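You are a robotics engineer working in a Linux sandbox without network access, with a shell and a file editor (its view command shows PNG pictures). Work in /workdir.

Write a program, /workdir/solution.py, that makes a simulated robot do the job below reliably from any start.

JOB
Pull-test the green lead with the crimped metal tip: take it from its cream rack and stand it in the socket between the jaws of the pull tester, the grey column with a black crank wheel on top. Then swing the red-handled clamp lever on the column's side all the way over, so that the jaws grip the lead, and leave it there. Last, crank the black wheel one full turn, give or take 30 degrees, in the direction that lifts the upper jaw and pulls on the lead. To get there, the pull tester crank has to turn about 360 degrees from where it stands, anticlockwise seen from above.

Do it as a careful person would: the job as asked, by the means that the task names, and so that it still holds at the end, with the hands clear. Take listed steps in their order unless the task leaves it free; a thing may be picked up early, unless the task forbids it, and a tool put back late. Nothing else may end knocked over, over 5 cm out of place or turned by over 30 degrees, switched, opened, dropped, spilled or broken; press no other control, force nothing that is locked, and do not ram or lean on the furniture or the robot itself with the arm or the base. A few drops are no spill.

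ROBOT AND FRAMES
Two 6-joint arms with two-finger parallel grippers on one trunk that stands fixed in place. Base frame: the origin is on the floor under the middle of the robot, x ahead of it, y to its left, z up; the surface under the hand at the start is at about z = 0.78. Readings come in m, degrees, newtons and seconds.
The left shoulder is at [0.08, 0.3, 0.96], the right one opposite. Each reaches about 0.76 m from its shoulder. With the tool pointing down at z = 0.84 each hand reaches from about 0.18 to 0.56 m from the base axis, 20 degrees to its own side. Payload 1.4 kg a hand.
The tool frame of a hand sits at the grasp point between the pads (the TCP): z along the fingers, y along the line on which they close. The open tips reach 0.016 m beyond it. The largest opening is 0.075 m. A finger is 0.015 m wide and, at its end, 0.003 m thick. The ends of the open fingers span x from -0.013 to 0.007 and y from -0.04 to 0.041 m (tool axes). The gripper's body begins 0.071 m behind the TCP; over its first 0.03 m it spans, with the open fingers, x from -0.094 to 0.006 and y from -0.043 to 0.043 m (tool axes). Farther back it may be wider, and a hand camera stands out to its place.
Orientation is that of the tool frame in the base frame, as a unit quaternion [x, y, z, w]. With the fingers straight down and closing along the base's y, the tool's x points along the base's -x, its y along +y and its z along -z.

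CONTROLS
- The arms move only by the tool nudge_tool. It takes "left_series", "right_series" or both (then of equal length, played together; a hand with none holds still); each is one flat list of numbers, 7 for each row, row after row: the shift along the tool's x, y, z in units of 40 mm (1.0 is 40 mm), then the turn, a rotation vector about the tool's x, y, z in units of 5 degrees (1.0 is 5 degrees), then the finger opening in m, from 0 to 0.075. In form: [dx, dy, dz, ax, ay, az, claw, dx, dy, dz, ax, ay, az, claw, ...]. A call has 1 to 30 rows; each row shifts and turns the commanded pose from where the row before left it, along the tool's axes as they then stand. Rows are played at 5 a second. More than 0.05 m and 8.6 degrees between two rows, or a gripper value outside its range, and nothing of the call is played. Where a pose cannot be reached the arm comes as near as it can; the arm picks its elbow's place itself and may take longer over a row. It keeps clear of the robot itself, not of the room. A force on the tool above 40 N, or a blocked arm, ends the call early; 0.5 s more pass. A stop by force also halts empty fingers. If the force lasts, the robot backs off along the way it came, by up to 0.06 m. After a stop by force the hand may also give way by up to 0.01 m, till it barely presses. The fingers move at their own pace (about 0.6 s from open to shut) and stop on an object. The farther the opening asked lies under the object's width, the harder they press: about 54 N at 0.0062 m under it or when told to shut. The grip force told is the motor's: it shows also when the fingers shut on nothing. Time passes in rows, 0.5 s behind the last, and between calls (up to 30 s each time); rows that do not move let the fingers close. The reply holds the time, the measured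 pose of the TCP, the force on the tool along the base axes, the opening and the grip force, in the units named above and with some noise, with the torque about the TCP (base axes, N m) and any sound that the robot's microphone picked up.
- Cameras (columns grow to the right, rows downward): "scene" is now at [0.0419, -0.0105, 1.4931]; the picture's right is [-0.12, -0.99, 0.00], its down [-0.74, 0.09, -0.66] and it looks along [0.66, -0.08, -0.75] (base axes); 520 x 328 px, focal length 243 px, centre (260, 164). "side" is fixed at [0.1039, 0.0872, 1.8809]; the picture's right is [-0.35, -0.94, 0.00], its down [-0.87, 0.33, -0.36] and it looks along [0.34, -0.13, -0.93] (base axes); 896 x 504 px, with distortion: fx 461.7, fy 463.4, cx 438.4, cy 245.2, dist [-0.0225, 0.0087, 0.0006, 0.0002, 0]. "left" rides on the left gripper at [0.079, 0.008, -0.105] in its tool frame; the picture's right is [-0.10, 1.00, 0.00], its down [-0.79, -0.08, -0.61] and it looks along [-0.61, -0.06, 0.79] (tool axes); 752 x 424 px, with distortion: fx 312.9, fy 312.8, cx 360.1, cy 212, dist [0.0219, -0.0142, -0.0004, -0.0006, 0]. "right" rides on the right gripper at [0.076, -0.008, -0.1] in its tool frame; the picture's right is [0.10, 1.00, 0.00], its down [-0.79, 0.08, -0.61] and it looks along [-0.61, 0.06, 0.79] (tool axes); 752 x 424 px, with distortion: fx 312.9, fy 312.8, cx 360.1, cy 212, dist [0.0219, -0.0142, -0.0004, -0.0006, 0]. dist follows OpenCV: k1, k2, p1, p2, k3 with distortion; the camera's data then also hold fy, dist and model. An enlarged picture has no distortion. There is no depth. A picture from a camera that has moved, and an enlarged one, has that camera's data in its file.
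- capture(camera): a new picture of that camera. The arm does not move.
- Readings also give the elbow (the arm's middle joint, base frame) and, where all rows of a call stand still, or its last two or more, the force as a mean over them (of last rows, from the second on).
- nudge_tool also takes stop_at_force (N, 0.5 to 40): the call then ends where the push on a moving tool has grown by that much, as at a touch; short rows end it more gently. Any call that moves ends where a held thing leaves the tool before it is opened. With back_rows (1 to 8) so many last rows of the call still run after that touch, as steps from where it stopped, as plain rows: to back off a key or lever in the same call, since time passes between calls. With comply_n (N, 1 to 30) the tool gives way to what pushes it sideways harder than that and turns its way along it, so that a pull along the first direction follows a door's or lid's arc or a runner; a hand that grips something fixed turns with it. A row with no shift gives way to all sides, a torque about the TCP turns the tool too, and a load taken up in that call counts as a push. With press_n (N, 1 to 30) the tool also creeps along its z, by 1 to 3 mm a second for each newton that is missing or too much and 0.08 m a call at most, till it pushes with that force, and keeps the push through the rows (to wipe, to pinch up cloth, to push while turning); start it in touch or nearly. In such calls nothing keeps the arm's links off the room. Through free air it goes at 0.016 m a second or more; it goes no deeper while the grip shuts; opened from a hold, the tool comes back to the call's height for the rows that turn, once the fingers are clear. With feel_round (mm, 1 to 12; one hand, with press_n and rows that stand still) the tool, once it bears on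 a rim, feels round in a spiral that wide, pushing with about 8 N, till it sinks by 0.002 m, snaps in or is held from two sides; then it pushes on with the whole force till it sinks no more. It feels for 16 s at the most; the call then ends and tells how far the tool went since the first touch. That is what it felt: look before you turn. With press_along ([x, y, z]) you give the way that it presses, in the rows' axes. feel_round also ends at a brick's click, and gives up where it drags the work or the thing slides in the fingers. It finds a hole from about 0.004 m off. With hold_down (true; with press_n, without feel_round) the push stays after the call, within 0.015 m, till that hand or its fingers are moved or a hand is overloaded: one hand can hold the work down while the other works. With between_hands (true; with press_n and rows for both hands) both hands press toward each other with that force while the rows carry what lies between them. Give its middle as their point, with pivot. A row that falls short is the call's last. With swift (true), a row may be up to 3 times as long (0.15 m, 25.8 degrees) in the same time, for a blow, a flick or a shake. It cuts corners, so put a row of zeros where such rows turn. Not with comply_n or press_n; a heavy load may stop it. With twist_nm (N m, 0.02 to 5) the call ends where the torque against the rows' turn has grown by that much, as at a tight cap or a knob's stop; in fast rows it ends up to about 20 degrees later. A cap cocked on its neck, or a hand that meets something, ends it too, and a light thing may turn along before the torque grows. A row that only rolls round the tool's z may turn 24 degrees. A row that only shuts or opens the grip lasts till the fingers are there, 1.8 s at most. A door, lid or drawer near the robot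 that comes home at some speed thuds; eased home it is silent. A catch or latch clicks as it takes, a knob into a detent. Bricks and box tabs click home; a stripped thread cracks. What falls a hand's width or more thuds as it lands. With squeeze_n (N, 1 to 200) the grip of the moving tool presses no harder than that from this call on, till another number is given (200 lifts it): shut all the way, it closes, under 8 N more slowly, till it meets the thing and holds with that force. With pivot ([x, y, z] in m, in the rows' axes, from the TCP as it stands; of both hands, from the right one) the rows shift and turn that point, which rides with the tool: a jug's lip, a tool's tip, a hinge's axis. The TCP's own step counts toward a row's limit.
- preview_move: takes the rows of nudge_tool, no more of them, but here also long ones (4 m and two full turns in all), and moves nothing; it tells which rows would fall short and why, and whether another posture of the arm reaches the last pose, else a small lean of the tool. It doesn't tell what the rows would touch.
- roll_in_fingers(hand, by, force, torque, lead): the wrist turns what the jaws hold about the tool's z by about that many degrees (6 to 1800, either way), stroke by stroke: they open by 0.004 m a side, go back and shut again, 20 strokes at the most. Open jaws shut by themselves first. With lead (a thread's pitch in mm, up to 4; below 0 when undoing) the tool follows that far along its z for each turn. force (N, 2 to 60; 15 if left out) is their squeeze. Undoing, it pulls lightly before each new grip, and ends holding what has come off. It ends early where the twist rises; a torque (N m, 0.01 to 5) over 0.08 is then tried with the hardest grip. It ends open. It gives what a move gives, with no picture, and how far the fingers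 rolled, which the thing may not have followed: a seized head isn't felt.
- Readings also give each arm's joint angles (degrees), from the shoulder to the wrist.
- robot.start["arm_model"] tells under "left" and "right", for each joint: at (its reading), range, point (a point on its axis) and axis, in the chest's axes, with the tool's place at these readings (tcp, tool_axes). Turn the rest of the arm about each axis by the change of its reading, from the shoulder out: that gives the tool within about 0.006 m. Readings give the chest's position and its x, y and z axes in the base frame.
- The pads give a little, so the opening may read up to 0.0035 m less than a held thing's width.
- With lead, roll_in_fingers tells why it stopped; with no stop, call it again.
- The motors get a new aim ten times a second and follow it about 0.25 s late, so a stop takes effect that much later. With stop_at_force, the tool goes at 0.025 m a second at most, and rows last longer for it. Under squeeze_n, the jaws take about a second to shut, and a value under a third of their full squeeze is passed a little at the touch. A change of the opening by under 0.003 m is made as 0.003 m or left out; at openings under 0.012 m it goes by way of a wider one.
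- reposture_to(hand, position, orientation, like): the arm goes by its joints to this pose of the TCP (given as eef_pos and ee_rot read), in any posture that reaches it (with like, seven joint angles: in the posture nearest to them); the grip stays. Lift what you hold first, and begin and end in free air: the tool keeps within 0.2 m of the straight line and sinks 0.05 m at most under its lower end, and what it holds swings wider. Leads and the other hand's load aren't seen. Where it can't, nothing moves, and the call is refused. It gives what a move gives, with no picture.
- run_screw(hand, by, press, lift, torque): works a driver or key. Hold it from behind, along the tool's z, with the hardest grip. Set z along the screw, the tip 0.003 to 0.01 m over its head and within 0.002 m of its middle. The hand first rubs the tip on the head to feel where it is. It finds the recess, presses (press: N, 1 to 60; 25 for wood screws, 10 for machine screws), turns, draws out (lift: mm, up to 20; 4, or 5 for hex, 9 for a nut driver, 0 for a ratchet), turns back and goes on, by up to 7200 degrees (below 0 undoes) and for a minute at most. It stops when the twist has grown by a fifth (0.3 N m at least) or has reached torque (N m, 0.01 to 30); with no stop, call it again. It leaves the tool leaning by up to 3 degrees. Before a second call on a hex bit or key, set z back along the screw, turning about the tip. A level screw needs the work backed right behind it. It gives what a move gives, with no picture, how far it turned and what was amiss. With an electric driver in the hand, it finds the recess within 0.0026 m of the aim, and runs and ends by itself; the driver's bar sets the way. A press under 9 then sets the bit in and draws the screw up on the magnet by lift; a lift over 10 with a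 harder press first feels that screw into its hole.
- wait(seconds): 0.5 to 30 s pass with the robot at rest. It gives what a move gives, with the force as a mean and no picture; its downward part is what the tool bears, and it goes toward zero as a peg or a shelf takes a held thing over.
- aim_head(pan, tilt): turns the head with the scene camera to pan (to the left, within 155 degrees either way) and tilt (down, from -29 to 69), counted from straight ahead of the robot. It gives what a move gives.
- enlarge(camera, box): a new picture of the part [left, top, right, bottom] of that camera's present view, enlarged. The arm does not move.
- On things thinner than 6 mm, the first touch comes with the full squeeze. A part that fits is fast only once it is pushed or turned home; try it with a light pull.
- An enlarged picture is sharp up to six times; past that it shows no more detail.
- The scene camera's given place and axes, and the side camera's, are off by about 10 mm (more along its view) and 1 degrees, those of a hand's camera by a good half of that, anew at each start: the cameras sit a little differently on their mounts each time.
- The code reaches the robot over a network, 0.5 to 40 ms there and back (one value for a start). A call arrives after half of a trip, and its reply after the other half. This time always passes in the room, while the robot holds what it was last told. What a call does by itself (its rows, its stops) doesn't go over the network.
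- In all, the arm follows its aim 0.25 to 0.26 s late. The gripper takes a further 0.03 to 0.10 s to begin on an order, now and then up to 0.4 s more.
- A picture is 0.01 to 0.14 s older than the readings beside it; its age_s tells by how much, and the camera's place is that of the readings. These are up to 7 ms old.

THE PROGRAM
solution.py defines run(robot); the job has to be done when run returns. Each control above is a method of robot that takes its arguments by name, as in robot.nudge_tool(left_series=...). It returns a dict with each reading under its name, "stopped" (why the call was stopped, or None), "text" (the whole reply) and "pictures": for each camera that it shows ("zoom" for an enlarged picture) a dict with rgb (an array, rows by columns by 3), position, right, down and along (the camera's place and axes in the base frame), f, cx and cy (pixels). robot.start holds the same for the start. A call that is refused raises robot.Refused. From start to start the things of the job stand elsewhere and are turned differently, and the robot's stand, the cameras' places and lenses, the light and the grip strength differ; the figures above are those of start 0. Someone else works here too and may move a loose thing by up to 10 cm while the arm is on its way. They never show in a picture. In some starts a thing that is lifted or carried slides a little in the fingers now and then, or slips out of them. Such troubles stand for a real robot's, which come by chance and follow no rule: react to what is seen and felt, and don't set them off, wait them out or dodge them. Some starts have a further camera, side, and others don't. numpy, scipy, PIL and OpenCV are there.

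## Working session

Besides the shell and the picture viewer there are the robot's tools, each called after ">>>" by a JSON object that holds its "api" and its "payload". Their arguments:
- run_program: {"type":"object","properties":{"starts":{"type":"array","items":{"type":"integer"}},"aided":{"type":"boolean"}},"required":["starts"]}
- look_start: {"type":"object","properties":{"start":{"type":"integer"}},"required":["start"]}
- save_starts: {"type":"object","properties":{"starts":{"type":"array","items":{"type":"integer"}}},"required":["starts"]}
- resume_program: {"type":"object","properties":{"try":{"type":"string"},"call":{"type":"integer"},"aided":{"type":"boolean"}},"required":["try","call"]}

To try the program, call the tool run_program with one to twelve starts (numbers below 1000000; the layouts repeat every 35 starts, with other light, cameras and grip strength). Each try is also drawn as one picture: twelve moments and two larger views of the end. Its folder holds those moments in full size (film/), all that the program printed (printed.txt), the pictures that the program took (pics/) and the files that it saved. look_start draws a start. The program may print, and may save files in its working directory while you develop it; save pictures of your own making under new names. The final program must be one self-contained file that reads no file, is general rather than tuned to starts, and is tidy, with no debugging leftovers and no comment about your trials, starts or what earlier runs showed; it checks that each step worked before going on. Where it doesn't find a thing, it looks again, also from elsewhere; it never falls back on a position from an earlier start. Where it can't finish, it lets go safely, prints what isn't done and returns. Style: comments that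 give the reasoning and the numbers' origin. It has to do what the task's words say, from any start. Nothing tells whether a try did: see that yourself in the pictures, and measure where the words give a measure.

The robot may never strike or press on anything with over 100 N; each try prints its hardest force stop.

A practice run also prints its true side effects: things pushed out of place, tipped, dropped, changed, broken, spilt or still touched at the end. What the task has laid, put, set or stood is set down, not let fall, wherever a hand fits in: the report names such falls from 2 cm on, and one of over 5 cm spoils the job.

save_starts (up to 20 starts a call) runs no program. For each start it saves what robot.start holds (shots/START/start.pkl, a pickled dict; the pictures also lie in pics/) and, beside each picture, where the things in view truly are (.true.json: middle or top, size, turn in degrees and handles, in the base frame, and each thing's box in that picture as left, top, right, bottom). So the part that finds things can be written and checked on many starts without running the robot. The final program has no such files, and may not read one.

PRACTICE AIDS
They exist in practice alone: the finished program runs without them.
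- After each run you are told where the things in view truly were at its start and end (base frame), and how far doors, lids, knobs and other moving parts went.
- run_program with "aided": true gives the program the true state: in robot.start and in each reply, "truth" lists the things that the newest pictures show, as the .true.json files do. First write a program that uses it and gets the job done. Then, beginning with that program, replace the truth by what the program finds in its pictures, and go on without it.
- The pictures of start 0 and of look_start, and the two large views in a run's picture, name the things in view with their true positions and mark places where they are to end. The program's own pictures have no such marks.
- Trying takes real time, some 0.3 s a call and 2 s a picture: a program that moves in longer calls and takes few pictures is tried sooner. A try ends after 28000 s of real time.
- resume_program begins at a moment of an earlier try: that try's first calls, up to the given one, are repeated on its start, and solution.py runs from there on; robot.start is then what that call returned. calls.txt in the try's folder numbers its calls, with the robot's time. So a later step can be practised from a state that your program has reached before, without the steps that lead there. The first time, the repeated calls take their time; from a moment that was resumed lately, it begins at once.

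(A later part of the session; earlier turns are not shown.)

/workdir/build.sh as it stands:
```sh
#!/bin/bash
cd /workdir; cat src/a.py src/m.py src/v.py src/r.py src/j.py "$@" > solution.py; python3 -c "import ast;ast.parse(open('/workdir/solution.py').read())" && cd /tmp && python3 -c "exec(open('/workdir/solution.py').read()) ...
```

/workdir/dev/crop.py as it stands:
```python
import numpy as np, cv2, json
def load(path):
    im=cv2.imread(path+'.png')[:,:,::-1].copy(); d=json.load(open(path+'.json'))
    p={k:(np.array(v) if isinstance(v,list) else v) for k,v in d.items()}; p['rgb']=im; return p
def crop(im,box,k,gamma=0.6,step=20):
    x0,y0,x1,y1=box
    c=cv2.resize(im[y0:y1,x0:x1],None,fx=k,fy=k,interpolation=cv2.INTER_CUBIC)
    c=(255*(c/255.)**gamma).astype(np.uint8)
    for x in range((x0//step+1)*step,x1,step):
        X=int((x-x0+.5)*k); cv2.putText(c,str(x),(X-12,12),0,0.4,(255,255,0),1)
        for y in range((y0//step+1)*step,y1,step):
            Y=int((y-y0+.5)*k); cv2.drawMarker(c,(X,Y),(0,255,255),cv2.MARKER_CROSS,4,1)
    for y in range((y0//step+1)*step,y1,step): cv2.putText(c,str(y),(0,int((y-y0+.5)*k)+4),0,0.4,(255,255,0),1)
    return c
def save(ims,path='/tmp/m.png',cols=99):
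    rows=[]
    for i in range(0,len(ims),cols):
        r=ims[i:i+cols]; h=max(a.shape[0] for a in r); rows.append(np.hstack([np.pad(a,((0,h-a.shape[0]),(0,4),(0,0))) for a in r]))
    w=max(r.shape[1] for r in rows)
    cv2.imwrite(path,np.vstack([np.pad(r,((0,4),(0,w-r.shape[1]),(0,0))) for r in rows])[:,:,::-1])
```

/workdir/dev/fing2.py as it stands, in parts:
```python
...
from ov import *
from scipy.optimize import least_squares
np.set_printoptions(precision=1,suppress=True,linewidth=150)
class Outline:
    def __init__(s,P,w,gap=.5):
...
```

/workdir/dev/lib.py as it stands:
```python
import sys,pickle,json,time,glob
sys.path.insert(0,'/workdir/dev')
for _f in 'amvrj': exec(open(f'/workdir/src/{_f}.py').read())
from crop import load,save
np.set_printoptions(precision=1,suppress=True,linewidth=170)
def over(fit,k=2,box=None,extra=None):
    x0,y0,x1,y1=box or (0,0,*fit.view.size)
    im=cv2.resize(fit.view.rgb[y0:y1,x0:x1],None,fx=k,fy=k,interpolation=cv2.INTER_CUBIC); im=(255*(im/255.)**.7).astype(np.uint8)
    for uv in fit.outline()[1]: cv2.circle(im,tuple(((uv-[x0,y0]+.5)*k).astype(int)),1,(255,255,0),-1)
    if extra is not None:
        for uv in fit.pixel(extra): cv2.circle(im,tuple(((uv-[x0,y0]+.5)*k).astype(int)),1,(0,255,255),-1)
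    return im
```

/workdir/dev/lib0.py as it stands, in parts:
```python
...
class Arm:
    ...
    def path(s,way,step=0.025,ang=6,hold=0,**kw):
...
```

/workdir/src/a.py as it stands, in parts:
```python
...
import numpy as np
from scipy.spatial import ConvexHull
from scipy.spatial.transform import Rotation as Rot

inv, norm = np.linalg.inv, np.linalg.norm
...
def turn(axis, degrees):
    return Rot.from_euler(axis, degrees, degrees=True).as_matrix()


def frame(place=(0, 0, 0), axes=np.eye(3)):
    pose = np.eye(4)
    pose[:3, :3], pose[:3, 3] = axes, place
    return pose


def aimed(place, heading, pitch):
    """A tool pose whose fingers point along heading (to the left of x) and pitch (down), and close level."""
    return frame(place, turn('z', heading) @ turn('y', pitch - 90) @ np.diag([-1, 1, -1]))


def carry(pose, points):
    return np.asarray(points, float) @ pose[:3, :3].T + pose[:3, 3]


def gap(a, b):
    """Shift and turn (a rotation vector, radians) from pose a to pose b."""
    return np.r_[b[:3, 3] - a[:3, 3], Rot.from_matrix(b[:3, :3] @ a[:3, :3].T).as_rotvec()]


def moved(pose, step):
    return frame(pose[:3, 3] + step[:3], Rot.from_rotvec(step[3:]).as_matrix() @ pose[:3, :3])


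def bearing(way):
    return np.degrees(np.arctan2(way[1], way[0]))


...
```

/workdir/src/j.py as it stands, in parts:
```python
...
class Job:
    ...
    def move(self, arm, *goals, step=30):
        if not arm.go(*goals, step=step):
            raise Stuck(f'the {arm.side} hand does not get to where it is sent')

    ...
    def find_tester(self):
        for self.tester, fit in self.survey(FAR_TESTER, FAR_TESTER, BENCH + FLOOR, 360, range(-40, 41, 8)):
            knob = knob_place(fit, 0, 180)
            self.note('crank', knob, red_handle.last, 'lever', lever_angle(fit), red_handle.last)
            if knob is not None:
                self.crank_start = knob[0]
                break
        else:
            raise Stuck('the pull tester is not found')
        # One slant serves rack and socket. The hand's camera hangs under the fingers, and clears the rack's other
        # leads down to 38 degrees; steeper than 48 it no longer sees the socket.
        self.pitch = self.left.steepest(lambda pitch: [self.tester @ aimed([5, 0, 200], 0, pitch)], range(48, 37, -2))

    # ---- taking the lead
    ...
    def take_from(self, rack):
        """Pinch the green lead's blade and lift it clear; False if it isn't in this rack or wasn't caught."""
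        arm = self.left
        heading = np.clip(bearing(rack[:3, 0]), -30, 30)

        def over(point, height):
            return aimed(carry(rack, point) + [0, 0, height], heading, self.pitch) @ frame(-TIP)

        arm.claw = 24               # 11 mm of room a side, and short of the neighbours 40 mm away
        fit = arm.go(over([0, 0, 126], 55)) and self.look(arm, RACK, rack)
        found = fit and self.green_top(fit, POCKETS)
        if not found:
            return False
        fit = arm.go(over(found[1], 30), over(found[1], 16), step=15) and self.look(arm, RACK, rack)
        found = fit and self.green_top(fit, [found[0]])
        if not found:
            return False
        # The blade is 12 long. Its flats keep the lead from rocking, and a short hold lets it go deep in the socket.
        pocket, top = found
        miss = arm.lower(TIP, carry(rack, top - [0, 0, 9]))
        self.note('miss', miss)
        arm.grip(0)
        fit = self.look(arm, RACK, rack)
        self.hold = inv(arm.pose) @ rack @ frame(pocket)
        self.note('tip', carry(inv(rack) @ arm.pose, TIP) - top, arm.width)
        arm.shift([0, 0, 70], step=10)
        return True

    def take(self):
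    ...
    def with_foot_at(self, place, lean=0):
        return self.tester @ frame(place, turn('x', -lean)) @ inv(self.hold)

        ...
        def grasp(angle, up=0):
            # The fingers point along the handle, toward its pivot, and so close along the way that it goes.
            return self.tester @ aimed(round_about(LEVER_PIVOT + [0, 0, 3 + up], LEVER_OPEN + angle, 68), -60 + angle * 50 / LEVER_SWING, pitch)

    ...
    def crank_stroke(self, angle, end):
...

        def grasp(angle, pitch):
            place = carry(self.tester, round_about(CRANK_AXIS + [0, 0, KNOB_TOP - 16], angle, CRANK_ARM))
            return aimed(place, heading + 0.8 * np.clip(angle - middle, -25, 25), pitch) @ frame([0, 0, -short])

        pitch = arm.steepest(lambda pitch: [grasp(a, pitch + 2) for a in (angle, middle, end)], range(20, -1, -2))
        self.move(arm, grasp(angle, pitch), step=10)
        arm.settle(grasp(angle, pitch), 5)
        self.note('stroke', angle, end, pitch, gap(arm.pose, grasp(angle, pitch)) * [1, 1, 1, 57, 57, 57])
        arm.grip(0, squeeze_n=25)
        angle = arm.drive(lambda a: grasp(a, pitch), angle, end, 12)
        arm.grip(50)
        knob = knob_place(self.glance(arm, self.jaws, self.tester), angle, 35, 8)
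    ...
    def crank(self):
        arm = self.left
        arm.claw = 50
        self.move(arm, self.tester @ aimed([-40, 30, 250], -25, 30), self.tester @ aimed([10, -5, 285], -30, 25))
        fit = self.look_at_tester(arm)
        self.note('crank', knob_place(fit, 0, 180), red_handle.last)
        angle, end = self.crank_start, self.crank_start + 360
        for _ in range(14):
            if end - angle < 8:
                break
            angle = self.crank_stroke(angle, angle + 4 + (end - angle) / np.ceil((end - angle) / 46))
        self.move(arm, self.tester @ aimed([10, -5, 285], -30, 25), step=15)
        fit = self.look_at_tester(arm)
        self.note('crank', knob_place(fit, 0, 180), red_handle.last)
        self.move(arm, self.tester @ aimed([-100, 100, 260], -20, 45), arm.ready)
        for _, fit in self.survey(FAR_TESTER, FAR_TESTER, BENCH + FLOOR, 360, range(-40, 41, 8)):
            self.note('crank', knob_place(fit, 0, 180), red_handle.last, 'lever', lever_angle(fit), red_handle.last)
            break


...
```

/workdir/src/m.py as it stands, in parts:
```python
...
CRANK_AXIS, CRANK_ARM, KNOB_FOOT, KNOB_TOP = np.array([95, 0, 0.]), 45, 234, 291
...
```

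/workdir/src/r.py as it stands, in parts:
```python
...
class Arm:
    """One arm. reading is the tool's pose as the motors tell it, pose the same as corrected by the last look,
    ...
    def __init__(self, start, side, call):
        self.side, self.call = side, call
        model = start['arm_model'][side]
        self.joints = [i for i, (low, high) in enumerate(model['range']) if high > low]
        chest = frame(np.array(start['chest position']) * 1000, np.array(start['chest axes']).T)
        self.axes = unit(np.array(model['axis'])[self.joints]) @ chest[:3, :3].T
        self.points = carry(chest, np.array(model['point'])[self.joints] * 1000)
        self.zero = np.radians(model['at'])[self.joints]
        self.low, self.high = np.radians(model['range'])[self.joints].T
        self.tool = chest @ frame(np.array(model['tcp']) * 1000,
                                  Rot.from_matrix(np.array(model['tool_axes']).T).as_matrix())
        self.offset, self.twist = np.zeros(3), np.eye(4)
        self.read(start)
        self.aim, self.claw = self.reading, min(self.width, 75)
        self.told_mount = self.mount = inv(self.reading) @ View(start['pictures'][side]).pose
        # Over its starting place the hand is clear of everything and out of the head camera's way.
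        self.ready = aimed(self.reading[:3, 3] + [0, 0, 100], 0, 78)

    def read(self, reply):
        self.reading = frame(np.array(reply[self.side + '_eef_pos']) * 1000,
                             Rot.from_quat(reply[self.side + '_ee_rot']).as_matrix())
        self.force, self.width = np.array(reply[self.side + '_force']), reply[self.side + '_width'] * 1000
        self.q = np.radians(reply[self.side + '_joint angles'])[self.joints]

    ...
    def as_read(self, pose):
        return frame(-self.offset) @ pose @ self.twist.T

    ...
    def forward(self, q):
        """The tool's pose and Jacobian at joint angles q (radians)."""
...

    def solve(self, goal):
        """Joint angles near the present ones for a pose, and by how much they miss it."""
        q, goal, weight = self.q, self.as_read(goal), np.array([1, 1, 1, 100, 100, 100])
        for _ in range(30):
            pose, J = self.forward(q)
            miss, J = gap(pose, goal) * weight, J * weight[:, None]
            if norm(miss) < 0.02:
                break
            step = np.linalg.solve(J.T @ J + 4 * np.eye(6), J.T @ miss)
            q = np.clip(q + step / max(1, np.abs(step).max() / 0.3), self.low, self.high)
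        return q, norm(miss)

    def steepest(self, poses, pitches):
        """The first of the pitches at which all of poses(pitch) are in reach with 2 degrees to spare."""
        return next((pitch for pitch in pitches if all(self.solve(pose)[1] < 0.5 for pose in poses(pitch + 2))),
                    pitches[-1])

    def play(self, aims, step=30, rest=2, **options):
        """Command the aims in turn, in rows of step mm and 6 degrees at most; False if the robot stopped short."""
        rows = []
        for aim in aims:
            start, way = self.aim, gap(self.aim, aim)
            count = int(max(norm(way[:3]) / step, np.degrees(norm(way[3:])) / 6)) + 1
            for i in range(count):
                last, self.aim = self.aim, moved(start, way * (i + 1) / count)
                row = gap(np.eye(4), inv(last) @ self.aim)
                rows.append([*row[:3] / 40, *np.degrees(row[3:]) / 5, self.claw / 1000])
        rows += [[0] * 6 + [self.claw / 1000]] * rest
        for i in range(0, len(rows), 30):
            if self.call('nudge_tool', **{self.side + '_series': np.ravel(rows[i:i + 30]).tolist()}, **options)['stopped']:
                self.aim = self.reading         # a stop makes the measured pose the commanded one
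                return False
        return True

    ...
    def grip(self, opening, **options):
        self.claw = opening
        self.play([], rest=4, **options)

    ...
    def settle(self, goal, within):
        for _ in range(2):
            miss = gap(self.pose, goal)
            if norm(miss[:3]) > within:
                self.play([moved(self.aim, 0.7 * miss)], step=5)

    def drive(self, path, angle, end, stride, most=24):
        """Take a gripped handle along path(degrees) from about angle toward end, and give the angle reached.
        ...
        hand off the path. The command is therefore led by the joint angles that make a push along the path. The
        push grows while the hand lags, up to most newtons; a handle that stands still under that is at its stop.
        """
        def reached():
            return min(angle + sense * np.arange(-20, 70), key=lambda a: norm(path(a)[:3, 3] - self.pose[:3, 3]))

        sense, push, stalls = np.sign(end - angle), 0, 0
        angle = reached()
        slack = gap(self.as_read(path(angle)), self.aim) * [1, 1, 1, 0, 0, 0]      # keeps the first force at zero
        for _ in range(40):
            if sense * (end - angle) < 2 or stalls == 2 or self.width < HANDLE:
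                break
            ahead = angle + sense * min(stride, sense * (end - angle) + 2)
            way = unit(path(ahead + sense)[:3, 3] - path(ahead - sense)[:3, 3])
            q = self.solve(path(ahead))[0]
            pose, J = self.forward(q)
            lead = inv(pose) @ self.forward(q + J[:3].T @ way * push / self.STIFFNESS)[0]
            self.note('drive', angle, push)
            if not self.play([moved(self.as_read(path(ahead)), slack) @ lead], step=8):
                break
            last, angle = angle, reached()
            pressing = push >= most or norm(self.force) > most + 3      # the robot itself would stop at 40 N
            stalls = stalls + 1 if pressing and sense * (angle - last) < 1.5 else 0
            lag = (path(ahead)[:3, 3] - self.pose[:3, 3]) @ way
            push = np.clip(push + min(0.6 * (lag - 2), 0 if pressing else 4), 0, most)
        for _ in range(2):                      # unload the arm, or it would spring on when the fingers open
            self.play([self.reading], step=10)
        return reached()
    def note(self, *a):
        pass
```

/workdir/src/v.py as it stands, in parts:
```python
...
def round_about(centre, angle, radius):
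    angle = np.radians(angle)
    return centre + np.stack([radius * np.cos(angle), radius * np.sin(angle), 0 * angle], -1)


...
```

```bash
cd /workdir; python3 - <<'EOF'
s=open('src/a.py').read()
s=s.replace("from scipy.spatial import ConvexHull\n","from scipy.optimize import least_squares\nfrom scipy.spatial import ConvexHull\n")
open('src/a.py','w').write(s)
s=open('src/r.py').read()
a=s.index('    def solve('); b=s.index('    def play(')
s=s[:a]+'''    def solve(self, goal):
        """Joint angles near the present ones for a pose. At the end of the reach the tool's slant gives way first."""
        goal, weight = self.as_read(goal), np.repeat([1, 15], 3)
        return least_squares(lambda q: gap(goal, self.forward(q)[0]) * weight, np.clip(self.q, self.low, self.high),
                             lambda q: self.forward(q)[1] * weight[:, None], (self.low, self.high), max_nfev=60).x

    def in_reach(self, goal):
        """The goal, or the pose nearest to it that the arm can take."""
        return frame(self.offset) @ self.forward(self.solve(goal))[0] @ self.twist

'''+s[b:]
s=s.replace('''        self.tool = chest @''','''        self.low[2] = np.radians(20)            # a straighter elbow gains 7 mm at most and cannot be steered
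        self.tool = chest @''')
s=s.replace('''        slack = gap(self.as_read(path(angle)), self.aim) * [1, 1, 1, 0, 0, 0]      # keeps the first force at zero
''','''        slack = frame(self.aim[:3, 3] - self.as_read(path(angle))[:3, 3])       # keeps the first force at zero
''')
s=s.replace('''            q = self.solve(path(ahead))[0]
            pose, J = self.forward(q)
            lead = inv(pose) @ self.forward(q + J[:3].T @ way * push / self.STIFFNESS)[0]
            self.note('drive', angle, push)
            if not self.play([moved(self.as_read(path(ahead)), slack) @ lead], step=8):
''','''            q = self.solve(slack @ path(ahead))
            q = np.clip(q + self.forward(q)[1][:3].T @ way * push / self.STIFFNESS, self.low, self.high)
            self.note('drive', angle, push)
            if not self.play([self.forward(q)[0]], step=8):
''')
open('src/r.py','w').write(s)
s=open('src/j.py').read()
s=s.replace('''        self.pitch = self.left.steepest(lambda pitch: [self.tester @ aimed([5, 0, 200], 0, pitch)], range(48, 37, -2))
''','''        for self.pitch in range(48, 37, -2):
            goal = self.tester @ aimed([5, 0, 200], 0, self.pitch)
            if np.degrees(norm(gap(goal, self.left.in_reach(goal))[3:])) < 0.5:
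                break
        self.note('pitch', self.pitch)
''')
s=s.replace('''        def grasp(angle, pitch):
            place = carry(self.tester, round_about(CRANK_AXIS + [0, 0, KNOB_TOP - 16], angle, CRANK_ARM))
            return aimed(place, heading + 0.8 * np.clip(angle - middle, -25, 25), pitch) @ frame([0, 0, -short])

        pitch = arm.steepest(lambda pitch: [grasp(a, pitch + 2) for a in (angle, middle, end)], range(20, -1, -2))
        self.move(arm, grasp(angle, pitch), step=10)
        arm.settle(grasp(angle, pitch), 5)
        self.note('stroke', angle, end, pitch, gap(arm.pose, grasp(angle, pitch)) * [1, 1, 1, 57, 57, 57])
        arm.grip(0, squeeze_n=25)
        angle = arm.drive(lambda a: grasp(a, pitch), angle, end, 12)
''','''        def grasp(angle):
            place = carry(self.tester, round_about(CRANK_AXIS + [0, 0, KNOB_TOP - 16], angle, CRANK_ARM))
            return aimed(place, heading + 0.8 * np.clip(angle - middle, -25, 25), 20) @ frame([0, 0, -short])

        goal = arm.in_reach(grasp(angle))
        self.move(arm, goal, step=10)
        arm.settle(goal, 5)
        self.note('stroke', angle, end, gap(arm.pose, grasp(angle)) * [1, 1, 1, 57, 57, 57])
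        arm.grip(0, squeeze_n=25)
        angle = arm.drive(grasp, angle, end, 12)
''')
s=s.replace("self.move(arm, self.tester @ aimed([-40, 30, 250], -25, 30), self.tester @ aimed([10, -5, 285], -30, 25))","self.move(arm, self.tester @ aimed([-40, 30, 250], -25, 30), arm.in_reach(self.tester @ aimed([10, -5, 285], -30, 25)))")
s=s.replace("self.move(arm, self.tester @ aimed([10, -5, 285], -30, 25), step=15)","self.move(arm, arm.in_reach(self.tester @ aimed([10, -5, 285], -30, 25)), step=15)")
open('src/j.py','w').write(s)
EOF
cd dev; cat > s8.py <<'EOF'
from lib import *
st=pickle.load(open('/workdir/shots/19/start.pkl','rb'))
L=Arm(st,'left',None); T=frame([610,20,800])
def hp(p): return np.array([bearing(p[:3,2]),np.degrees(np.arcsin(-p[2,2])),np.degrees(np.arcsin(p[2,1]))])
for S in ([610,20],[610,-30],[630,20],[560,20]):
  T=frame([*S,800]); print(S)
  for p in (48,44,40):
    g=T@aimed([5,0,200],0,p); r=L.in_reach(g); print(' ',p,gap(g,r)*[1,1,1,57,57,57])
  for a,sw in ((-90,-18),(-45,18),(-45,-18),(0,18),(45,18),(90,0)):
    t=time.time(); g=T@aimed(round_about([95,0,275],a,45),-24+sw,20)@frame([0,0,-6*np.cos(np.radians(a+24))]); r=L.in_reach(g); print('  ',a,sw,gap(g,r)[:3],hp(r),np.degrees(L.solve(g)),'%.3f'%(time.time()-t))
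EOF
python3 s8.py
```

```text
[610, 20]
  48 [-0.1  0.1 -0.1 -2.9 -6.8 -1.7]
  44 [-0.   0.  -0.  -1.5 -3.6 -1. ]
  40 [-0.   0.  -0.  -0.2 -0.4 -0.1]
   -90 -18 [-0.2  0.1 -0.1] [-39.1   9.8   1.4] [23.4 64.1 20.  16.1 74.5 -4.2] 0.018
   -45 18 [-0.4  0.2 -0.2] [-12.2   2.5  -2.9] [ 28.2  67.5  20.    5.1 106.    3.6] 0.016
   -45 -18 [-0.5  0.2 -0.2] [-36.4   2.8   2.6] [21.5 67.4 20.   5.5 75.1 -3.4] 0.016
   0 18 [-0.4  0.2 -0.2] [-11.1   3.2  -2.4] [ 25.1  67.2  20.    6.  104.    3.2] 0.017
   45 18 [-0.2  0.1 -0.1] [-8.5 10.3 -1.3] [ 23.3  63.8  20.   16.8 104.5   4. ] 0.016
   90 0 [-0.  0. -0.] [-24.   19.7   0. ] [19.  59.6 20.  30.2 85.3 -1.7] 0.028
[610, -30]
  48 [ -0.2   0.1  -0.1  -5.7 -11.8  -3.4]
  44 [-0.1  0.1 -0.1 -4.1 -8.7 -2.8]
  40 [-0.1  0.1 -0.  -2.6 -5.7 -2.1]
   -90 -18 [-0.5  0.2 -0.2] [-38.    2.3   1.8] [28.1 67.8 20.   4.6 80.  -2.3] 0.012
   -45 18 [-1.3  0.8 -0.4] [-18.7  -7.6  -5.1] [ 30.6  72.6  20.  -10.4 101.8   3.5] 0.040
   -45 -18 [-1.2  0.6 -0.4] [-34.4  -6.7   3.1] [26.4 72.1 20.  -8.9 82.1 -2.2] 0.024
   0 18 [-1.1  0.6 -0.3] [-16.4  -6.   -4.3] [ 28.1  71.8  20.   -7.9 101.6   3.1] 0.029
   45 18 [-0.4  0.2 -0.2] [-11.4   3.8  -2.6] [ 27.1  67.1  20.    6.9 105.7   3.6] 0.018
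   90 0 [-0.1  0.  -0. ] [-24.  15.   0.] [23.8 61.8 20.  23.2 89.8 -0.1] 0.018
[630, 20]
  48 [ -0.1   0.1  -0.1  -4.1 -10.   -2.4]
  44 [-0.1  0.1 -0.1 -2.7 -6.8 -1.8]
  40 [-0.   0.  -0.  -1.4 -3.5 -1.1]
   -90 -18 [-0.4  0.2 -0.2] [-37.2   3.9   2.3] [23.  67.  20.   7.1 75.9 -3.3] 0.017
   -45 18 [-1.   0.5 -0.3] [-15.1  -5.   -3.8] [ 26.6  71.3  20.   -6.4 101.4   2.8] 0.022
   -45 -18 [-1.   0.4 -0.3] [-33.   -5.    3.8] [21.7 71.3 20.  -6.3 78.7 -2.8] 0.014
   0 18 [-1.   0.4 -0.3] [-13.7  -4.6  -3.2] [ 23.7  71.1  20.   -5.8 100.    2.4] 0.024
   45 18 [-0.4  0.2 -0.2] [-10.    4.4  -1.9] [ 22.2  66.8  20.    7.7 102.2   2.9] 0.016
   90 0 [-0.1  0.  -0. ] [-23.6  14.8   0.2] [18.4 61.9 20.  23.  85.  -1.6] 0.018
[560, 20]
  48 [-0.  0. -0. -0. -0. -0.]
  44 [ 0.  0. -0. -0.  0.  0.]
  40 [-0.  0.  0. -0. -0. -0.]
   -90 -18 [-0.  0. -0.] [-42.  20.   0.] [25.1 53.4 31.1 26.3 74.2 -5.9] 0.017
   -45 18 [-0.1  0.  -0. ] [-7.9 15.1 -1. ] [ 31.5  61.3  20.   25.1 112.7   7.5] 0.017
   -45 -18 [-0.1  0.  -0. ] [-40.9  16.2   0.6] [22.6 60.8 20.  26.2 72.4 -5.9] 0.019
   0 18 [-0.1  0.  -0. ] [-7.3 16.1 -0.7] [ 28.   60.8  20.   26.3 109.9   6.7] 0.019
   45 18 [-0.  0. -0.] [-6. 20. -0.] [ 25.7  52.4  32.9  25.8 108.5   7. ] 0.015
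   90 0 [-0. -0.  0.] [-24.  20.   0.] [20.9 37.5 59.8 12.7 87.1 -1.1] 0.011
```

```bash
cd /workdir; python3 - <<'EOF'
s=open('src/j.py').read()
s=s.replace('''        for self.pitch in range(48, 37, -2):
            goal = self.tester @ aimed([5, 0, 200], 0, self.pitch)
''','''        for self.pitch, self.heading in ((48, 0), (46, 0), (44, -5), (42, -10), (40, -15), (38, -25)):
            goal = self.tester @ aimed([5, 0, 200], self.heading, self.pitch)
''')
s=s.replace("self.note('pitch', self.pitch)","self.note('pitch', self.pitch, self.heading)")
s=s.replace("self.hold = inv(arm.pose) @ rack @ frame(pocket)","self.hold = inv(arm.pose) @ frame(carry(rack, pocket), turn('z', heading))")
s=s.replace("frame(place, turn('x', -lean)) @ inv(self.hold)","frame(place, turn('x', -lean) @ turn('z', self.heading)) @ inv(self.hold)")
open('src/j.py','w').write(s)
EOF
./build.sh dev/dbg.py
cat > summ.sh <<'EOF'
#!/bin/bash
# short digest of the logs of one run number
for d in /workdir/runs/$1_*; do echo "== $d"; grep -E "${2:-!!|tip |stereo|stands|lever [0-9]+ |False  ?\[|crank}" $d/log.txt | cut -c1-${3:-130}; done
EOF
chmod +x summ.sh
```

```text
(no output)
```

>>> {"api": "run_program", "payload": {"starts": [19,52,24,6,10,43], "aided": true}}

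```text
start 19: the program ran to its end; ended at 113 s after 87 calls; force stops 1, the hardest at 40 N; side effects: puller clamp was not taken as far as it goes; picture: runs/017_start19/film.png
truly, at the start (base frame, m): crimped lead middle [0.43, -0.005, 0.847], turned -180.0 degrees; pull tester lead socket top [0.61, 0.02, 0.8], turned -90.0 degrees; pull tester clamp lever middle [0.641, 0.106, 0.91], turned to 0.0 degrees (shut 0.0, open 70.0); pull tester crank middle [0.705, 0.015, 1.032], turned to -0.0 degrees (shut 0.0, open 360.0); parts bin middle [0.43, -0.33, 0.802], turned -90.0 degrees; bare lead middle [0.43, 0.42, 0.847], turned 0.0 degrees; terminal reel middle [0.43, 0.22, 0.791], turned -1.0 degrees; crimped lead middle [0.43, -0.125, 0.847], turned 180.0 degrees; crimping machine start button middle [0.571, 0.349, 0.843], slid to -0.0 (shut 0.0, open 0.004); bare lead middle [0.43, 0.5, 0.847], turned 0.0 degrees; crimping machine power switch middle [0.568, 0.407, 0.84], turned to -0.0 degrees (shut 0.0, open 90.0); pull tester zero button middle [0.571, -0.195, 0.843], slid to -0.0 (shut 0.0, open 0.004); lead rack middle [0.43, 0.5, 0.804], turned -90.0 degrees; crimped lead middle [0.43, -0.085, 0.847], turned 180.0 degrees; sleeved lead middle [0.43, -0.52, 0.847], turned 0.0 degrees; pull tester power switch middle [0.568, -0.137, 0.84], turned to -0.0 degrees (shut 0.0, open 90.0)
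truly, at the end (base frame, m): crimped lead middle [0.61, 0.023, 0.859], turned 175.0 degrees; pull tester lead socket top [0.61, 0.02, 0.8], turned -90.0 degrees; pull tester clamp lever middle [0.641, 0.106, 0.91], turned to -0.0 degrees (shut 0.0, open 70.0); pull tester crank middle [0.705, 0.015, 1.032], turned to 0.2 degrees (shut 0.0, open 360.0); pull tester upper jaw middle [0.611, 0.042, 0.907], slid to 0.0 (shut 0.0, open 0.018); pull tester lead nut middle [0.657, 0.02, 0.961], slid to 0.0 (shut 0.0, open 0.04); pull tester pulling head middle [0.641, 0.019, 0.907], slid to 0.0 (shut 0.0, open 0.042); pull tester lower jaw middle [0.611, 0.042, 0.859], slid to 0.0 (shut 0.0, open 0.018); parts bin middle [0.43, -0.33, 0.802], turned -90.0 degrees; crimped lead middle [0.43, -0.125, 0.847], turned -180.0 degrees; crimped lead middle [0.429, 0.035, 0.847], turned -180.0 degrees; pull tester zero button middle [0.571, -0.195, 0.843], slid to -0.0 (shut 0.0, open 0.004); crimping machine start button middle [0.571, 0.349, 0.843], slid to -0.0 (shut 0.0, open 0.004); sleeved lead middle [0.43, -0.52, 0.847], turned 0.0 degrees; terminal reel middle [0.43, 0.22, 0.791], turned -1.0 degrees; crimped lead middle [0.43, -0.085, 0.847], turned -180.0 degrees
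truly, parts that move: pull tester clamp lever turns from 0 (shut) to 70 (open) degrees: 0 at the start, 0 to 0 on the way, -0 at the end; pull tester crank turns from 0 (shut) to 360 (open) degrees: -0 at the start, -0 to 0.2 on the way, 0.2 at the end; crimping machine start button slides from 0 (shut) to 4 (open) mm: -0 at the start, -0 to -0 on the way, -0 at the end; crimping machine power switch turns from 0 (shut) to 90 (open) degrees: -0 at the start, -0 to -0 on the way, -0 at the end; pull tester zero button slides from 0 (shut) to 4 (open) mm: -0 at the start, -0 to -0 on the way, -0 at the end; pull tester power switch turns from 0 (shut) to 90 (open) degrees: -0 at the start, -0 to -0 on the way, -0 at the end; pull tester upper jaw slides from 0 (shut) to 18 (open) mm: 0 at the start, 0 to 0 on the way, 0 at the end; pull tester lower jaw slides from 0 (shut) to 18 (open) mm: 0 at the start, 0 to 0 on the way, 0 at the end
Not done: the left hand does not get to where it is sent

start 52: the program ran to its end; ended at 338 s after 229 calls; force stops 0; side effects: none; picture: runs/017_start52/film.png
truly, at the start (base frame, m): crimped lead middle [0.32, -0.09, 0.847], turned -180.0 degrees; pull tester lead socket top [0.46, -0.03, 0.8], turned -90.0 degrees; pull tester clamp lever middle [0.491, 0.056, 0.91], turned to 0.0 degrees (shut 0.0, open 70.0); pull tester crank middle [0.555, -0.035, 1.032], turned to -0.0 degrees (shut 0.0, open 360.0); bare lead middle [0.28, 0.37, 0.847], turned 0.0 degrees; crimped lead middle [0.32, -0.21, 0.847], turned 180.0 degrees; crimping machine start button middle [0.421, 0.299, 0.843], slid to -0.0 (shut 0.0, open 0.004); parts bin middle [0.28, -0.38, 0.802], turned -90.0 degrees; crimping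 machine power switch middle [0.418, 0.357, 0.84], turned to -0.0 degrees (shut 0.0, open 90.0); pull tester zero button middle [0.421, -0.245, 0.843], slid to -0.0 (shut 0.0, open 0.004); crimped lead middle [0.32, -0.17, 0.847], turned 180.0 degrees; bare lead middle [0.28, 0.45, 0.847], turned 0.0 degrees; terminal reel middle [0.28, 0.17, 0.791], turned -1.0 degrees; pull tester power switch middle [0.418, -0.187, 0.84], turned to -0.0 degrees (shut 0.0, open 90.0); lead rack middle [0.28, 0.45, 0.804], turned -90.0 degrees; crimped lead middle [0.32, -0.13, 0.847], turned 180.0 degrees
truly, at the end (base frame, m): crimped lead middle [0.462, -0.032, 0.863], turned -180.0 degrees; pull tester lead socket top [0.46, -0.03, 0.8], turned -90.0 degrees; pull tester clamp lever middle [0.463, 0.024, 0.91], turned to 70.0 degrees (shut 0.0, open 70.0); pull tester crank middle [0.554, -0.035, 1.032], turned to 353.5 degrees (shut 0.0, open 360.0); bare lead middle [0.28, 0.37, 0.847], turned 0.0 degrees; crimped lead middle [0.32, -0.21, 0.847], turned 180.0 degrees; pull tester zero button middle [0.421, -0.245, 0.843], slid to -0.0 (shut 0.0, open 0.004); crimped lead middle [0.32, -0.17, 0.847], turned 180.0 degrees; parts bin middle [0.28, -0.38, 0.802], turned -90.0 degrees; pull tester power switch middle [0.418, -0.187, 0.84], turned to -0.0 degrees (shut 0.0, open 90.0); crimped lead middle [0.32, -0.13, 0.847], turned 180.0 degrees; terminal reel middle [0.28, 0.17, 0.791], turned -1.0 degrees; lead rack middle [0.28, 0.45, 0.804], turned -90.0 degrees; bare lead middle [0.28, 0.49, 0.847], turned 0.0 degrees; lead rack middle [0.32, -0.13, 0.804], turned 90.0 degrees; bare lead middle [0.28, 0.53, 0.847], turned 0.0 degrees
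truly, parts that move: pull tester clamp lever turns from 0 (shut) to 70 (open) degrees: 0 at the start, 0 to 70 on the way, 70 at the end; pull tester crank turns from 0 (shut) to 360 (open) degrees: -0 at the start, -0 to 353.5 on the way, 353.5 at the end; crimping machine start button slides from 0 (shut) to 4 (open) mm: -0 at the start, -0 to -0 on the way, -0 at the end; crimping machine power switch turns from 0 (shut) to 90 (open) degrees: -0 at the start, -0 to -0 on the way, -0 at the end; pull tester zero button slides from 0 (shut) to 4 (open) mm: -0 at the start, -0 to -0 on the way, -0 at the end; pull tester power switch turns from 0 (shut) to 90 (open) degrees: -0 at the start, -0 to -0 on the way, -0 at the end; pull tester upper jaw slides from 0 (shut) to 18 (open) mm: 0 at the start, 0 to 14.4 on the way, 14.4 at the end; pull tester pulling head slides from 0 (shut) to 42 (open) mm: 0 at the start, 0 to 1.9 on the way, 1.1 at the end

start 24: the program ran to its end; ended at 230 s after 188 calls; force stops 0; side effects: crimped lead is still touched; puller clamp was not taken as far as it goes; picture: runs/017_start24/film.png
truly, at the start (base frame, m): crimped lead middle [0.28, 0.045, 0.847], turned -180.0 degrees; pull tester lead socket top [0.46, 0.02, 0.8], turned -90.0 degrees; pull tester clamp lever middle [0.491, 0.106, 0.91], turned to 0.0 degrees (shut 0.0, open 70.0); pull tester crank middle [0.555, 0.015, 1.032], turned to -0.0 degrees (shut 0.0, open 360.0); parts bin middle [0.28, -0.33, 0.802], turned -90.0 degrees; terminal reel middle [0.28, 0.22, 0.791], turned -1.0 degrees; bare lead middle [0.28, 0.42, 0.847], turned 0.0 degrees; crimping machine start button middle [0.421, 0.349, 0.843], slid to -0.0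 (shut 0.0, open 0.004); pull tester zero button middle [0.421, -0.195, 0.843], slid to -0.0 (shut 0.0, open 0.004); pull tester power switch middle [0.418, -0.137, 0.84], turned to -0.0 degrees (shut 0.0, open 90.0); bare lead middle [0.28, 0.5, 0.847], turned 0.0 degrees; lead rack middle [0.28, 0.5, 0.804], turned -90.0 degrees; crimped lead middle [0.28, 0.085, 0.847], turned 180.0 degrees; sleeved lead middle [0.28, -0.52, 0.847], turned 0.0 degrees; crimped lead middle [0.28, -0.075, 0.847], turned 180.0 degrees; sleeved lead middle [0.28, -0.56, 0.847], turned 0.0 degrees
truly, at the end (base frame, m): crimped lead middle [0.443, 0.034, 0.903], turned -178.0 degrees; pull tester lead socket top [0.46, 0.02, 0.8], turned -90.0 degrees; pull tester clamp lever middle [0.491, 0.106, 0.91], turned to 0.0 degrees (shut 0.0, open 70.0); pull tester crank middle [0.555, 0.015, 1.032], turned to -0.0 degrees (shut 0.0, open 360.0); pull tester upper jaw middle [0.461, 0.042, 0.907], slid to 0.0 (shut 0.0, open 0.018); pull tester lead nut middle [0.507, 0.02, 0.961], slid to -0.0 (shut 0.0, open 0.04); pull tester pulling head middle [0.491, 0.019, 0.907], slid to 0.0 (shut 0.0, open 0.042); pull tester lower jaw middle [0.461, 0.042, 0.859], slid to 0.0 (shut 0.0, open 0.018); crimped lead middle [0.28, -0.075, 0.847], turned -180.0 degrees; pull tester power switch middle [0.418, -0.137, 0.84], turned to -0.0 degrees (shut 0.0, open 90.0); crimped lead middle [0.28, 0.005, 0.847], turned -180.0 degrees; crimped lead middle [0.28, -0.035, 0.847], turned -180.0 degrees; pull tester zero button middle [0.421, -0.195, 0.843], slid to -0.0 (shut 0.0, open 0.004); crimped lead middle [0.28, 0.085, 0.847], turned -180.0 degrees; lead rack middle [0.28, 0.005, 0.804], turned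 90.0 degrees; parts bin middle [0.28, -0.33, 0.802], turned -90.0 degrees
truly, parts that move: pull tester clamp lever turns from 0 (shut) to 70 (open) degrees: 0 at the start, 0 to 0 on the way, 0 at the end; pull tester crank turns from 0 (shut) to 360 (open) degrees: -0 at the start, -0 to -0 on the way, -0 at the end; crimping machine start button slides from 0 (shut) to 4 (open) mm: -0 at the start, -0 to -0 on the way, -0 at the end; pull tester zero button slides from 0 (shut) to 4 (open) mm: -0 at the start, -0 to -0 on the way, -0 at the end; pull tester power switch turns from 0 (shut) to 90 (open) degrees: -0 at the start, -0 to -0 on the way, -0 at the end; crimping machine power switch turns from 0 (shut) to 90 (open) degrees: -0 at the start, -0 to -0 on the way, -0 at the end; pull tester upper jaw slides from 0 (shut) to 18 (open) mm: 0 at the start, 0 to 0 on the way, 0 at the end; pull tester lower jaw slides from 0 (shut) to 18 (open) mm: 0 at the start, 0 to 0 on the way, 0 at the end
Not done: the lead does not go into the socket

start 6: the program ran to its end; ended at 402 s after 294 calls; force stops 0; side effects: none; picture: runs/017_start6/film.png
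truly, at the start (base frame, m): crimped lead middle [0.402, -0.04, 0.847], turned -180.0 degrees; pull tester lead socket top [0.51, 0.02, 0.8], turned -90.0 degrees; pull tester clamp lever middle [0.541, 0.106, 0.91], turned to 0.0 degrees (shut 0.0, open 70.0); pull tester crank middle [0.605, 0.015, 1.032], turned to -0.0 degrees (shut 0.0, open 360.0); parts bin middle [0.33, -0.33, 0.802], turned -90.0 degrees; terminal reel middle [0.33, 0.22, 0.791], turned -1.0 degrees; bare lead middle [0.33, 0.42, 0.847], turned 0.0 degrees; crimped lead middle [0.402, -0.16, 0.847], turned 180.0 degrees; crimping machine start button middle [0.471, 0.349, 0.843], slid to -0.0 (shut 0.0, open 0.004); pull tester zero button middle [0.471, -0.195, 0.843], slid to -0.0 (shut 0.0, open 0.004); bare lead middle [0.33, 0.5, 0.847], turned 0.0 degrees; crimped lead middle [0.402, -0.12, 0.847], turned 180.0 degrees; lead rack middle [0.33, 0.5, 0.804], turned -90.0 degrees; sleeved lead middle [0.33, -0.52, 0.847], turned 0.0 degrees; pull tester power switch middle [0.468, -0.137, 0.84], turned to -0.0 degrees (shut 0.0, open 90.0); crimped lead middle [0.402, -0.08, 0.847], turned 180.0 degrees
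truly, at the end (base frame, m): crimped lead middle [0.512, 0.018, 0.863], turned 144.0 degrees; pull tester lead socket top [0.51, 0.02, 0.8], turned -90.0 degrees; pull tester clamp lever middle [0.513, 0.074, 0.91], turned to 70.0 degrees (shut 0.0, open 70.0); pull tester crank middle [0.605, 0.015, 1.032], turned to 364.3 degrees (shut 0.0, open 360.0); bare lead middle [0.33, 0.42, 0.847], turned 0.0 degrees; parts bin middle [0.33, -0.33, 0.802], turned -90.0 degrees; terminal reel middle [0.33, 0.22, 0.791], turned -1.0 degrees; crimped lead middle [0.402, -0.16, 0.847], turned -180.0 degrees; pull tester zero button middle [0.471, -0.195, 0.843], slid to -0.0 (shut 0.0, open 0.004); crimped lead middle [0.402, -0.12, 0.847], turned -180.0 degrees; sleeved lead middle [0.33, -0.52, 0.847], turned 0.0 degrees; pull tester power switch middle [0.468, -0.137, 0.84], turned to -0.0 degrees (shut 0.0, open 90.0); lead rack middle [0.33, 0.5, 0.804], turned -90.0 degrees; crimped lead middle [0.402, -0.08, 0.847], turned -180.0 degrees; bare lead middle [0.33, 0.54, 0.847], turned 0.0 degrees; sleeved lead middle [0.33, -0.56, 0.847], turned 0.0 degrees
truly, parts that move: pull tester clamp lever turns from 0 (shut) to 70 (open) degrees: 0 at the start, 0 to 70 on the way, 70 at the end; pull tester crank turns from 0 (shut) to 360 (open) degrees: -0 at the start, -0 to 364.4 on the way, 364.3 at the end; crimping machine start button slides from 0 (shut) to 4 (open) mm: -0 at the start, -0 to -0 on the way, -0 at the end; pull tester zero button slides from 0 (shut) to 4 (open) mm: -0 at the start, -0 to -0 on the way, -0 at the end; pull tester power switch turns from 0 (shut) to 90 (open) degrees: -0 at the start, -0 to -0 on the way, -0 at the end; pull tester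 upper jaw slides from 0 (shut) to 18 (open) mm: 0 at the start, 0 to 14.4 on the way, 14.4 at the end; pull tester pulling head slides from 0 (shut) to 42 (open) mm: 0 at the start, 0 to 2.3 on the way, 1.8 at the end; pull tester lead nut slides from 0 (shut) to 40 (open) mm: -0 at the start, -0 to 10.1 on the way, 10.1 at the end

start 10: the program ran to its end; ended at 365 s after 253 calls; force stops 0; side effects: none; picture: runs/017_start10/film.png
truly, at the start (base frame, m): crimped lead middle [0.462, 0.01, 0.847], turned -180.0 degrees; pull tester lead socket top [0.56, 0.07, 0.8], turned -90.0 degrees; pull tester clamp lever middle [0.591, 0.156, 0.91], turned to 0.0 degrees (shut 0.0, open 70.0); pull tester crank middle [0.655, 0.065, 1.032], turned to -0.0 degrees (shut 0.0, open 360.0); parts bin middle [0.38, -0.28, 0.802], turned -90.0 degrees; terminal reel middle [0.38, 0.27, 0.791], turned -1.0 degrees; sleeved lead middle [0.38, -0.47, 0.847], turned 0.0 degrees; bare lead middle [0.38, 0.47, 0.847], turned 0.0 degrees; crimping machine power switch middle [0.518, 0.457, 0.84], turned to -0.0 degrees (shut 0.0, open 90.0); pull tester zero button middle [0.521, -0.145, 0.843], slid to -0.0 (shut 0.0, open 0.004); crimped lead middle [0.462, -0.11, 0.847], turned 180.0 degrees; crimped lead middle [0.462, -0.07, 0.847], turned 180.0 degrees; sleeved lead middle [0.38, -0.55, 0.847], turned 0.0 degrees; pull tester power switch middle [0.518, -0.087, 0.84], turned to -0.0 degrees (shut 0.0, open 90.0); lead rack middle [0.38, -0.55, 0.804], turned -90.0 degrees; crimped lead middle [0.462, 0.05, 0.847], turned 180.0 degrees
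truly, at the end (base frame, m): crimped lead middle [0.562, 0.068, 0.863], turned 180.0 degrees; pull tester lead socket top [0.56, 0.07, 0.8], turned -90.0 degrees; pull tester clamp lever middle [0.563, 0.124, 0.91], turned to 70.0 degrees (shut 0.0, open 70.0); pull tester crank middle [0.656, 0.065, 1.032], turned to 366.7 degrees (shut 0.0, open 360.0); parts bin middle [0.38, -0.28, 0.802], turned -90.0 degrees; terminal reel middle [0.38, 0.27, 0.791], turned -1.0 degrees; bare lead middle [0.38, 0.47, 0.847], turned 0.0 degrees; sleeved lead middle [0.38, -0.47, 0.847], turned 0.0 degrees; crimped lead middle [0.462, -0.11, 0.847], turned -180.0 degrees; pull tester zero button middle [0.521, -0.145, 0.843], slid to -0.0 (shut 0.0, open 0.004); crimping machine power switch middle [0.518, 0.457, 0.84], turned to -0.0 degrees (shut 0.0, open 90.0); sleeved lead middle [0.38, -0.51, 0.847], turned 0.0 degrees; crimped lead middle [0.462, -0.07, 0.847], turned -180.0 degrees; bare lead middle [0.38, 0.55, 0.847], turned 0.0 degrees; pull tester power switch middle [0.518, -0.087, 0.84], turned to -0.0 degrees (shut 0.0, open 90.0); crimped lead middle [0.462, -0.03, 0.847], turned -180.0 degrees
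truly, parts that move: pull tester clamp lever turns from 0 (shut) to 70 (open) degrees: 0 at the start, 0 to 70 on the way, 70 at the end; pull tester crank turns from 0 (shut) to 360 (open) degrees: -0 at the start, -0 to 366.8 on the way, 366.7 at the end; crimping machine power switch turns from 0 (shut) to 90 (open) degrees: -0 at the start, -0 to -0 on the way, -0 at the end; pull tester zero button slides from 0 (shut) to 4 (open) mm: -0 at the start, -0 to -0 on the way, -0 at the end; pull tester power switch turns from 0 (shut) to 90 (open) degrees: -0 at the start, -0 to -0 on the way, -0 at the end; pull tester upper jaw slides from 0 (shut) to 18 (open) mm: 0 at the start, 0 to 14.4 on the way, 14.4 at the end; crimping machine start button slides from 0 (shut) to 4 (open) mm: -0 at the start, -0 to -0 on the way, -0 at the end; pull tester lead nut slides from 0 (shut) to 40 (open) mm: -0 at the start, -0 to 10.2 on the way, 10.2 at the end

start 43: the program ran to its end; ended at 450 s after 322 calls; force stops 0; side effects: none; picture: runs/017_start43/film.png
truly, at the start (base frame, m): pull tester lead socket top [0.56, 0.07, 0.8], turned -90.0 degrees; pull tester clamp lever middle [0.591, 0.156, 0.91], turned to 0.0 degrees (shut 0.0, open 70.0); pull tester crank middle [0.655, 0.065, 1.032], turned to -0.0 degrees (shut 0.0, open 360.0); parts bin middle [0.38, -0.28, 0.802], turned -90.0 degrees; terminal reel middle [0.38, 0.27, 0.791], turned -1.0 degrees; sleeved lead middle [0.38, -0.47, 0.847], turned 0.0 degrees; bare lead middle [0.38, 0.47, 0.847], turned 0.0 degrees; crimped lead middle [0.38, 0.118, 0.847], turned 180.0 degrees; crimping machine power switch middle [0.518, 0.457, 0.84], turned to -0.0 degrees (shut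 0.0, open 90.0); pull tester zero button middle [0.521, -0.145, 0.843], slid to -0.0 (shut 0.0, open 0.004); sleeved lead middle [0.38, -0.51, 0.847], turned 0.0 degrees; sleeved lead middle [0.38, -0.55, 0.847], turned 0.0 degrees; pull tester power switch middle [0.518, -0.087, 0.84], turned to -0.0 degrees (shut 0.0, open 90.0); bare lead middle [0.38, 0.55, 0.847], turned 0.0 degrees; lead rack middle [0.38, -0.55, 0.804], turned -90.0 degrees; pull tester upper jaw middle [0.561, 0.092, 0.907], slid to 0.0 (shut 0.0, open 0.018)
truly, at the end (base frame, m): crimped lead middle [0.562, 0.068, 0.863], turned -144.0 degrees; pull tester lead socket top [0.56, 0.07, 0.8], turned -90.0 degrees; pull tester clamp lever middle [0.563, 0.124, 0.91], turned to 70.0 degrees (shut 0.0, open 70.0); pull tester crank middle [0.655, 0.065, 1.032], turned to 359.1 degrees (shut 0.0, open 360.0); parts bin middle [0.38, -0.28, 0.802], turned -90.0 degrees; terminal reel middle [0.38, 0.27, 0.791], turned -1.0 degrees; bare lead middle [0.38, 0.47, 0.847], turned 0.0 degrees; sleeved lead middle [0.38, -0.47, 0.847], turned 0.0 degrees; crimped lead middle [0.38, 0.118, 0.847], turned -180.0 degrees; crimping machine power switch middle [0.518, 0.457, 0.84], turned to -0.0 degrees (shut 0.0, open 90.0); pull tester zero button middle [0.521, -0.145, 0.843], slid to -0.0 (shut 0.0, open 0.004); sleeved lead middle [0.38, -0.51, 0.847], turned 0.0 degrees; pull tester upper jaw middle [0.561, 0.078, 0.916], slid to 0.0144 (shut 0.0, open 0.018); pull tester power switch middle [0.518, -0.087, 0.84], turned to -0.0 degrees (shut 0.0, open 90.0); bare lead middle [0.38, 0.55, 0.847], turned 0.0 degrees; sleeved lead middle [0.38, -0.55, 0.847], turned 0.0 degrees
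truly, parts that move: pull tester clamp lever turns from 0 (shut) to 70 (open) degrees: 0 at the start, 0 to 70 on the way, 70 at the end; pull tester crank turns from 0 (shut) to 360 (open) degrees: -0 at the start, -0 to 359.2 on the way, 359.1 at the end; crimping machine power switch turns from 0 (shut) to 90 (open) degrees: -0 at the start, -0 to -0 on the way, -0 at the end; pull tester zero button slides from 0 (shut) to 4 (open) mm: -0 at the start, -0 to -0 on the way, -0 at the end; pull tester power switch turns from 0 (shut) to 90 (open) degrees: -0 at the start, -0 to -0 on the way, -0 at the end; pull tester upper jaw slides from 0 (shut) to 18 (open) mm: 0 at the start, 0 to 14.4 on the way, 14.4 at the end; crimping machine start button slides from 0 (shut) to 4 (open) mm: -0 at the start, -0 to -0 on the way, -0 at the end; pull tester lower jaw slides from 0 (shut) to 18 (open) mm: 0 at the start, 0 to 14.2 on the way, 14.2 at the end
```

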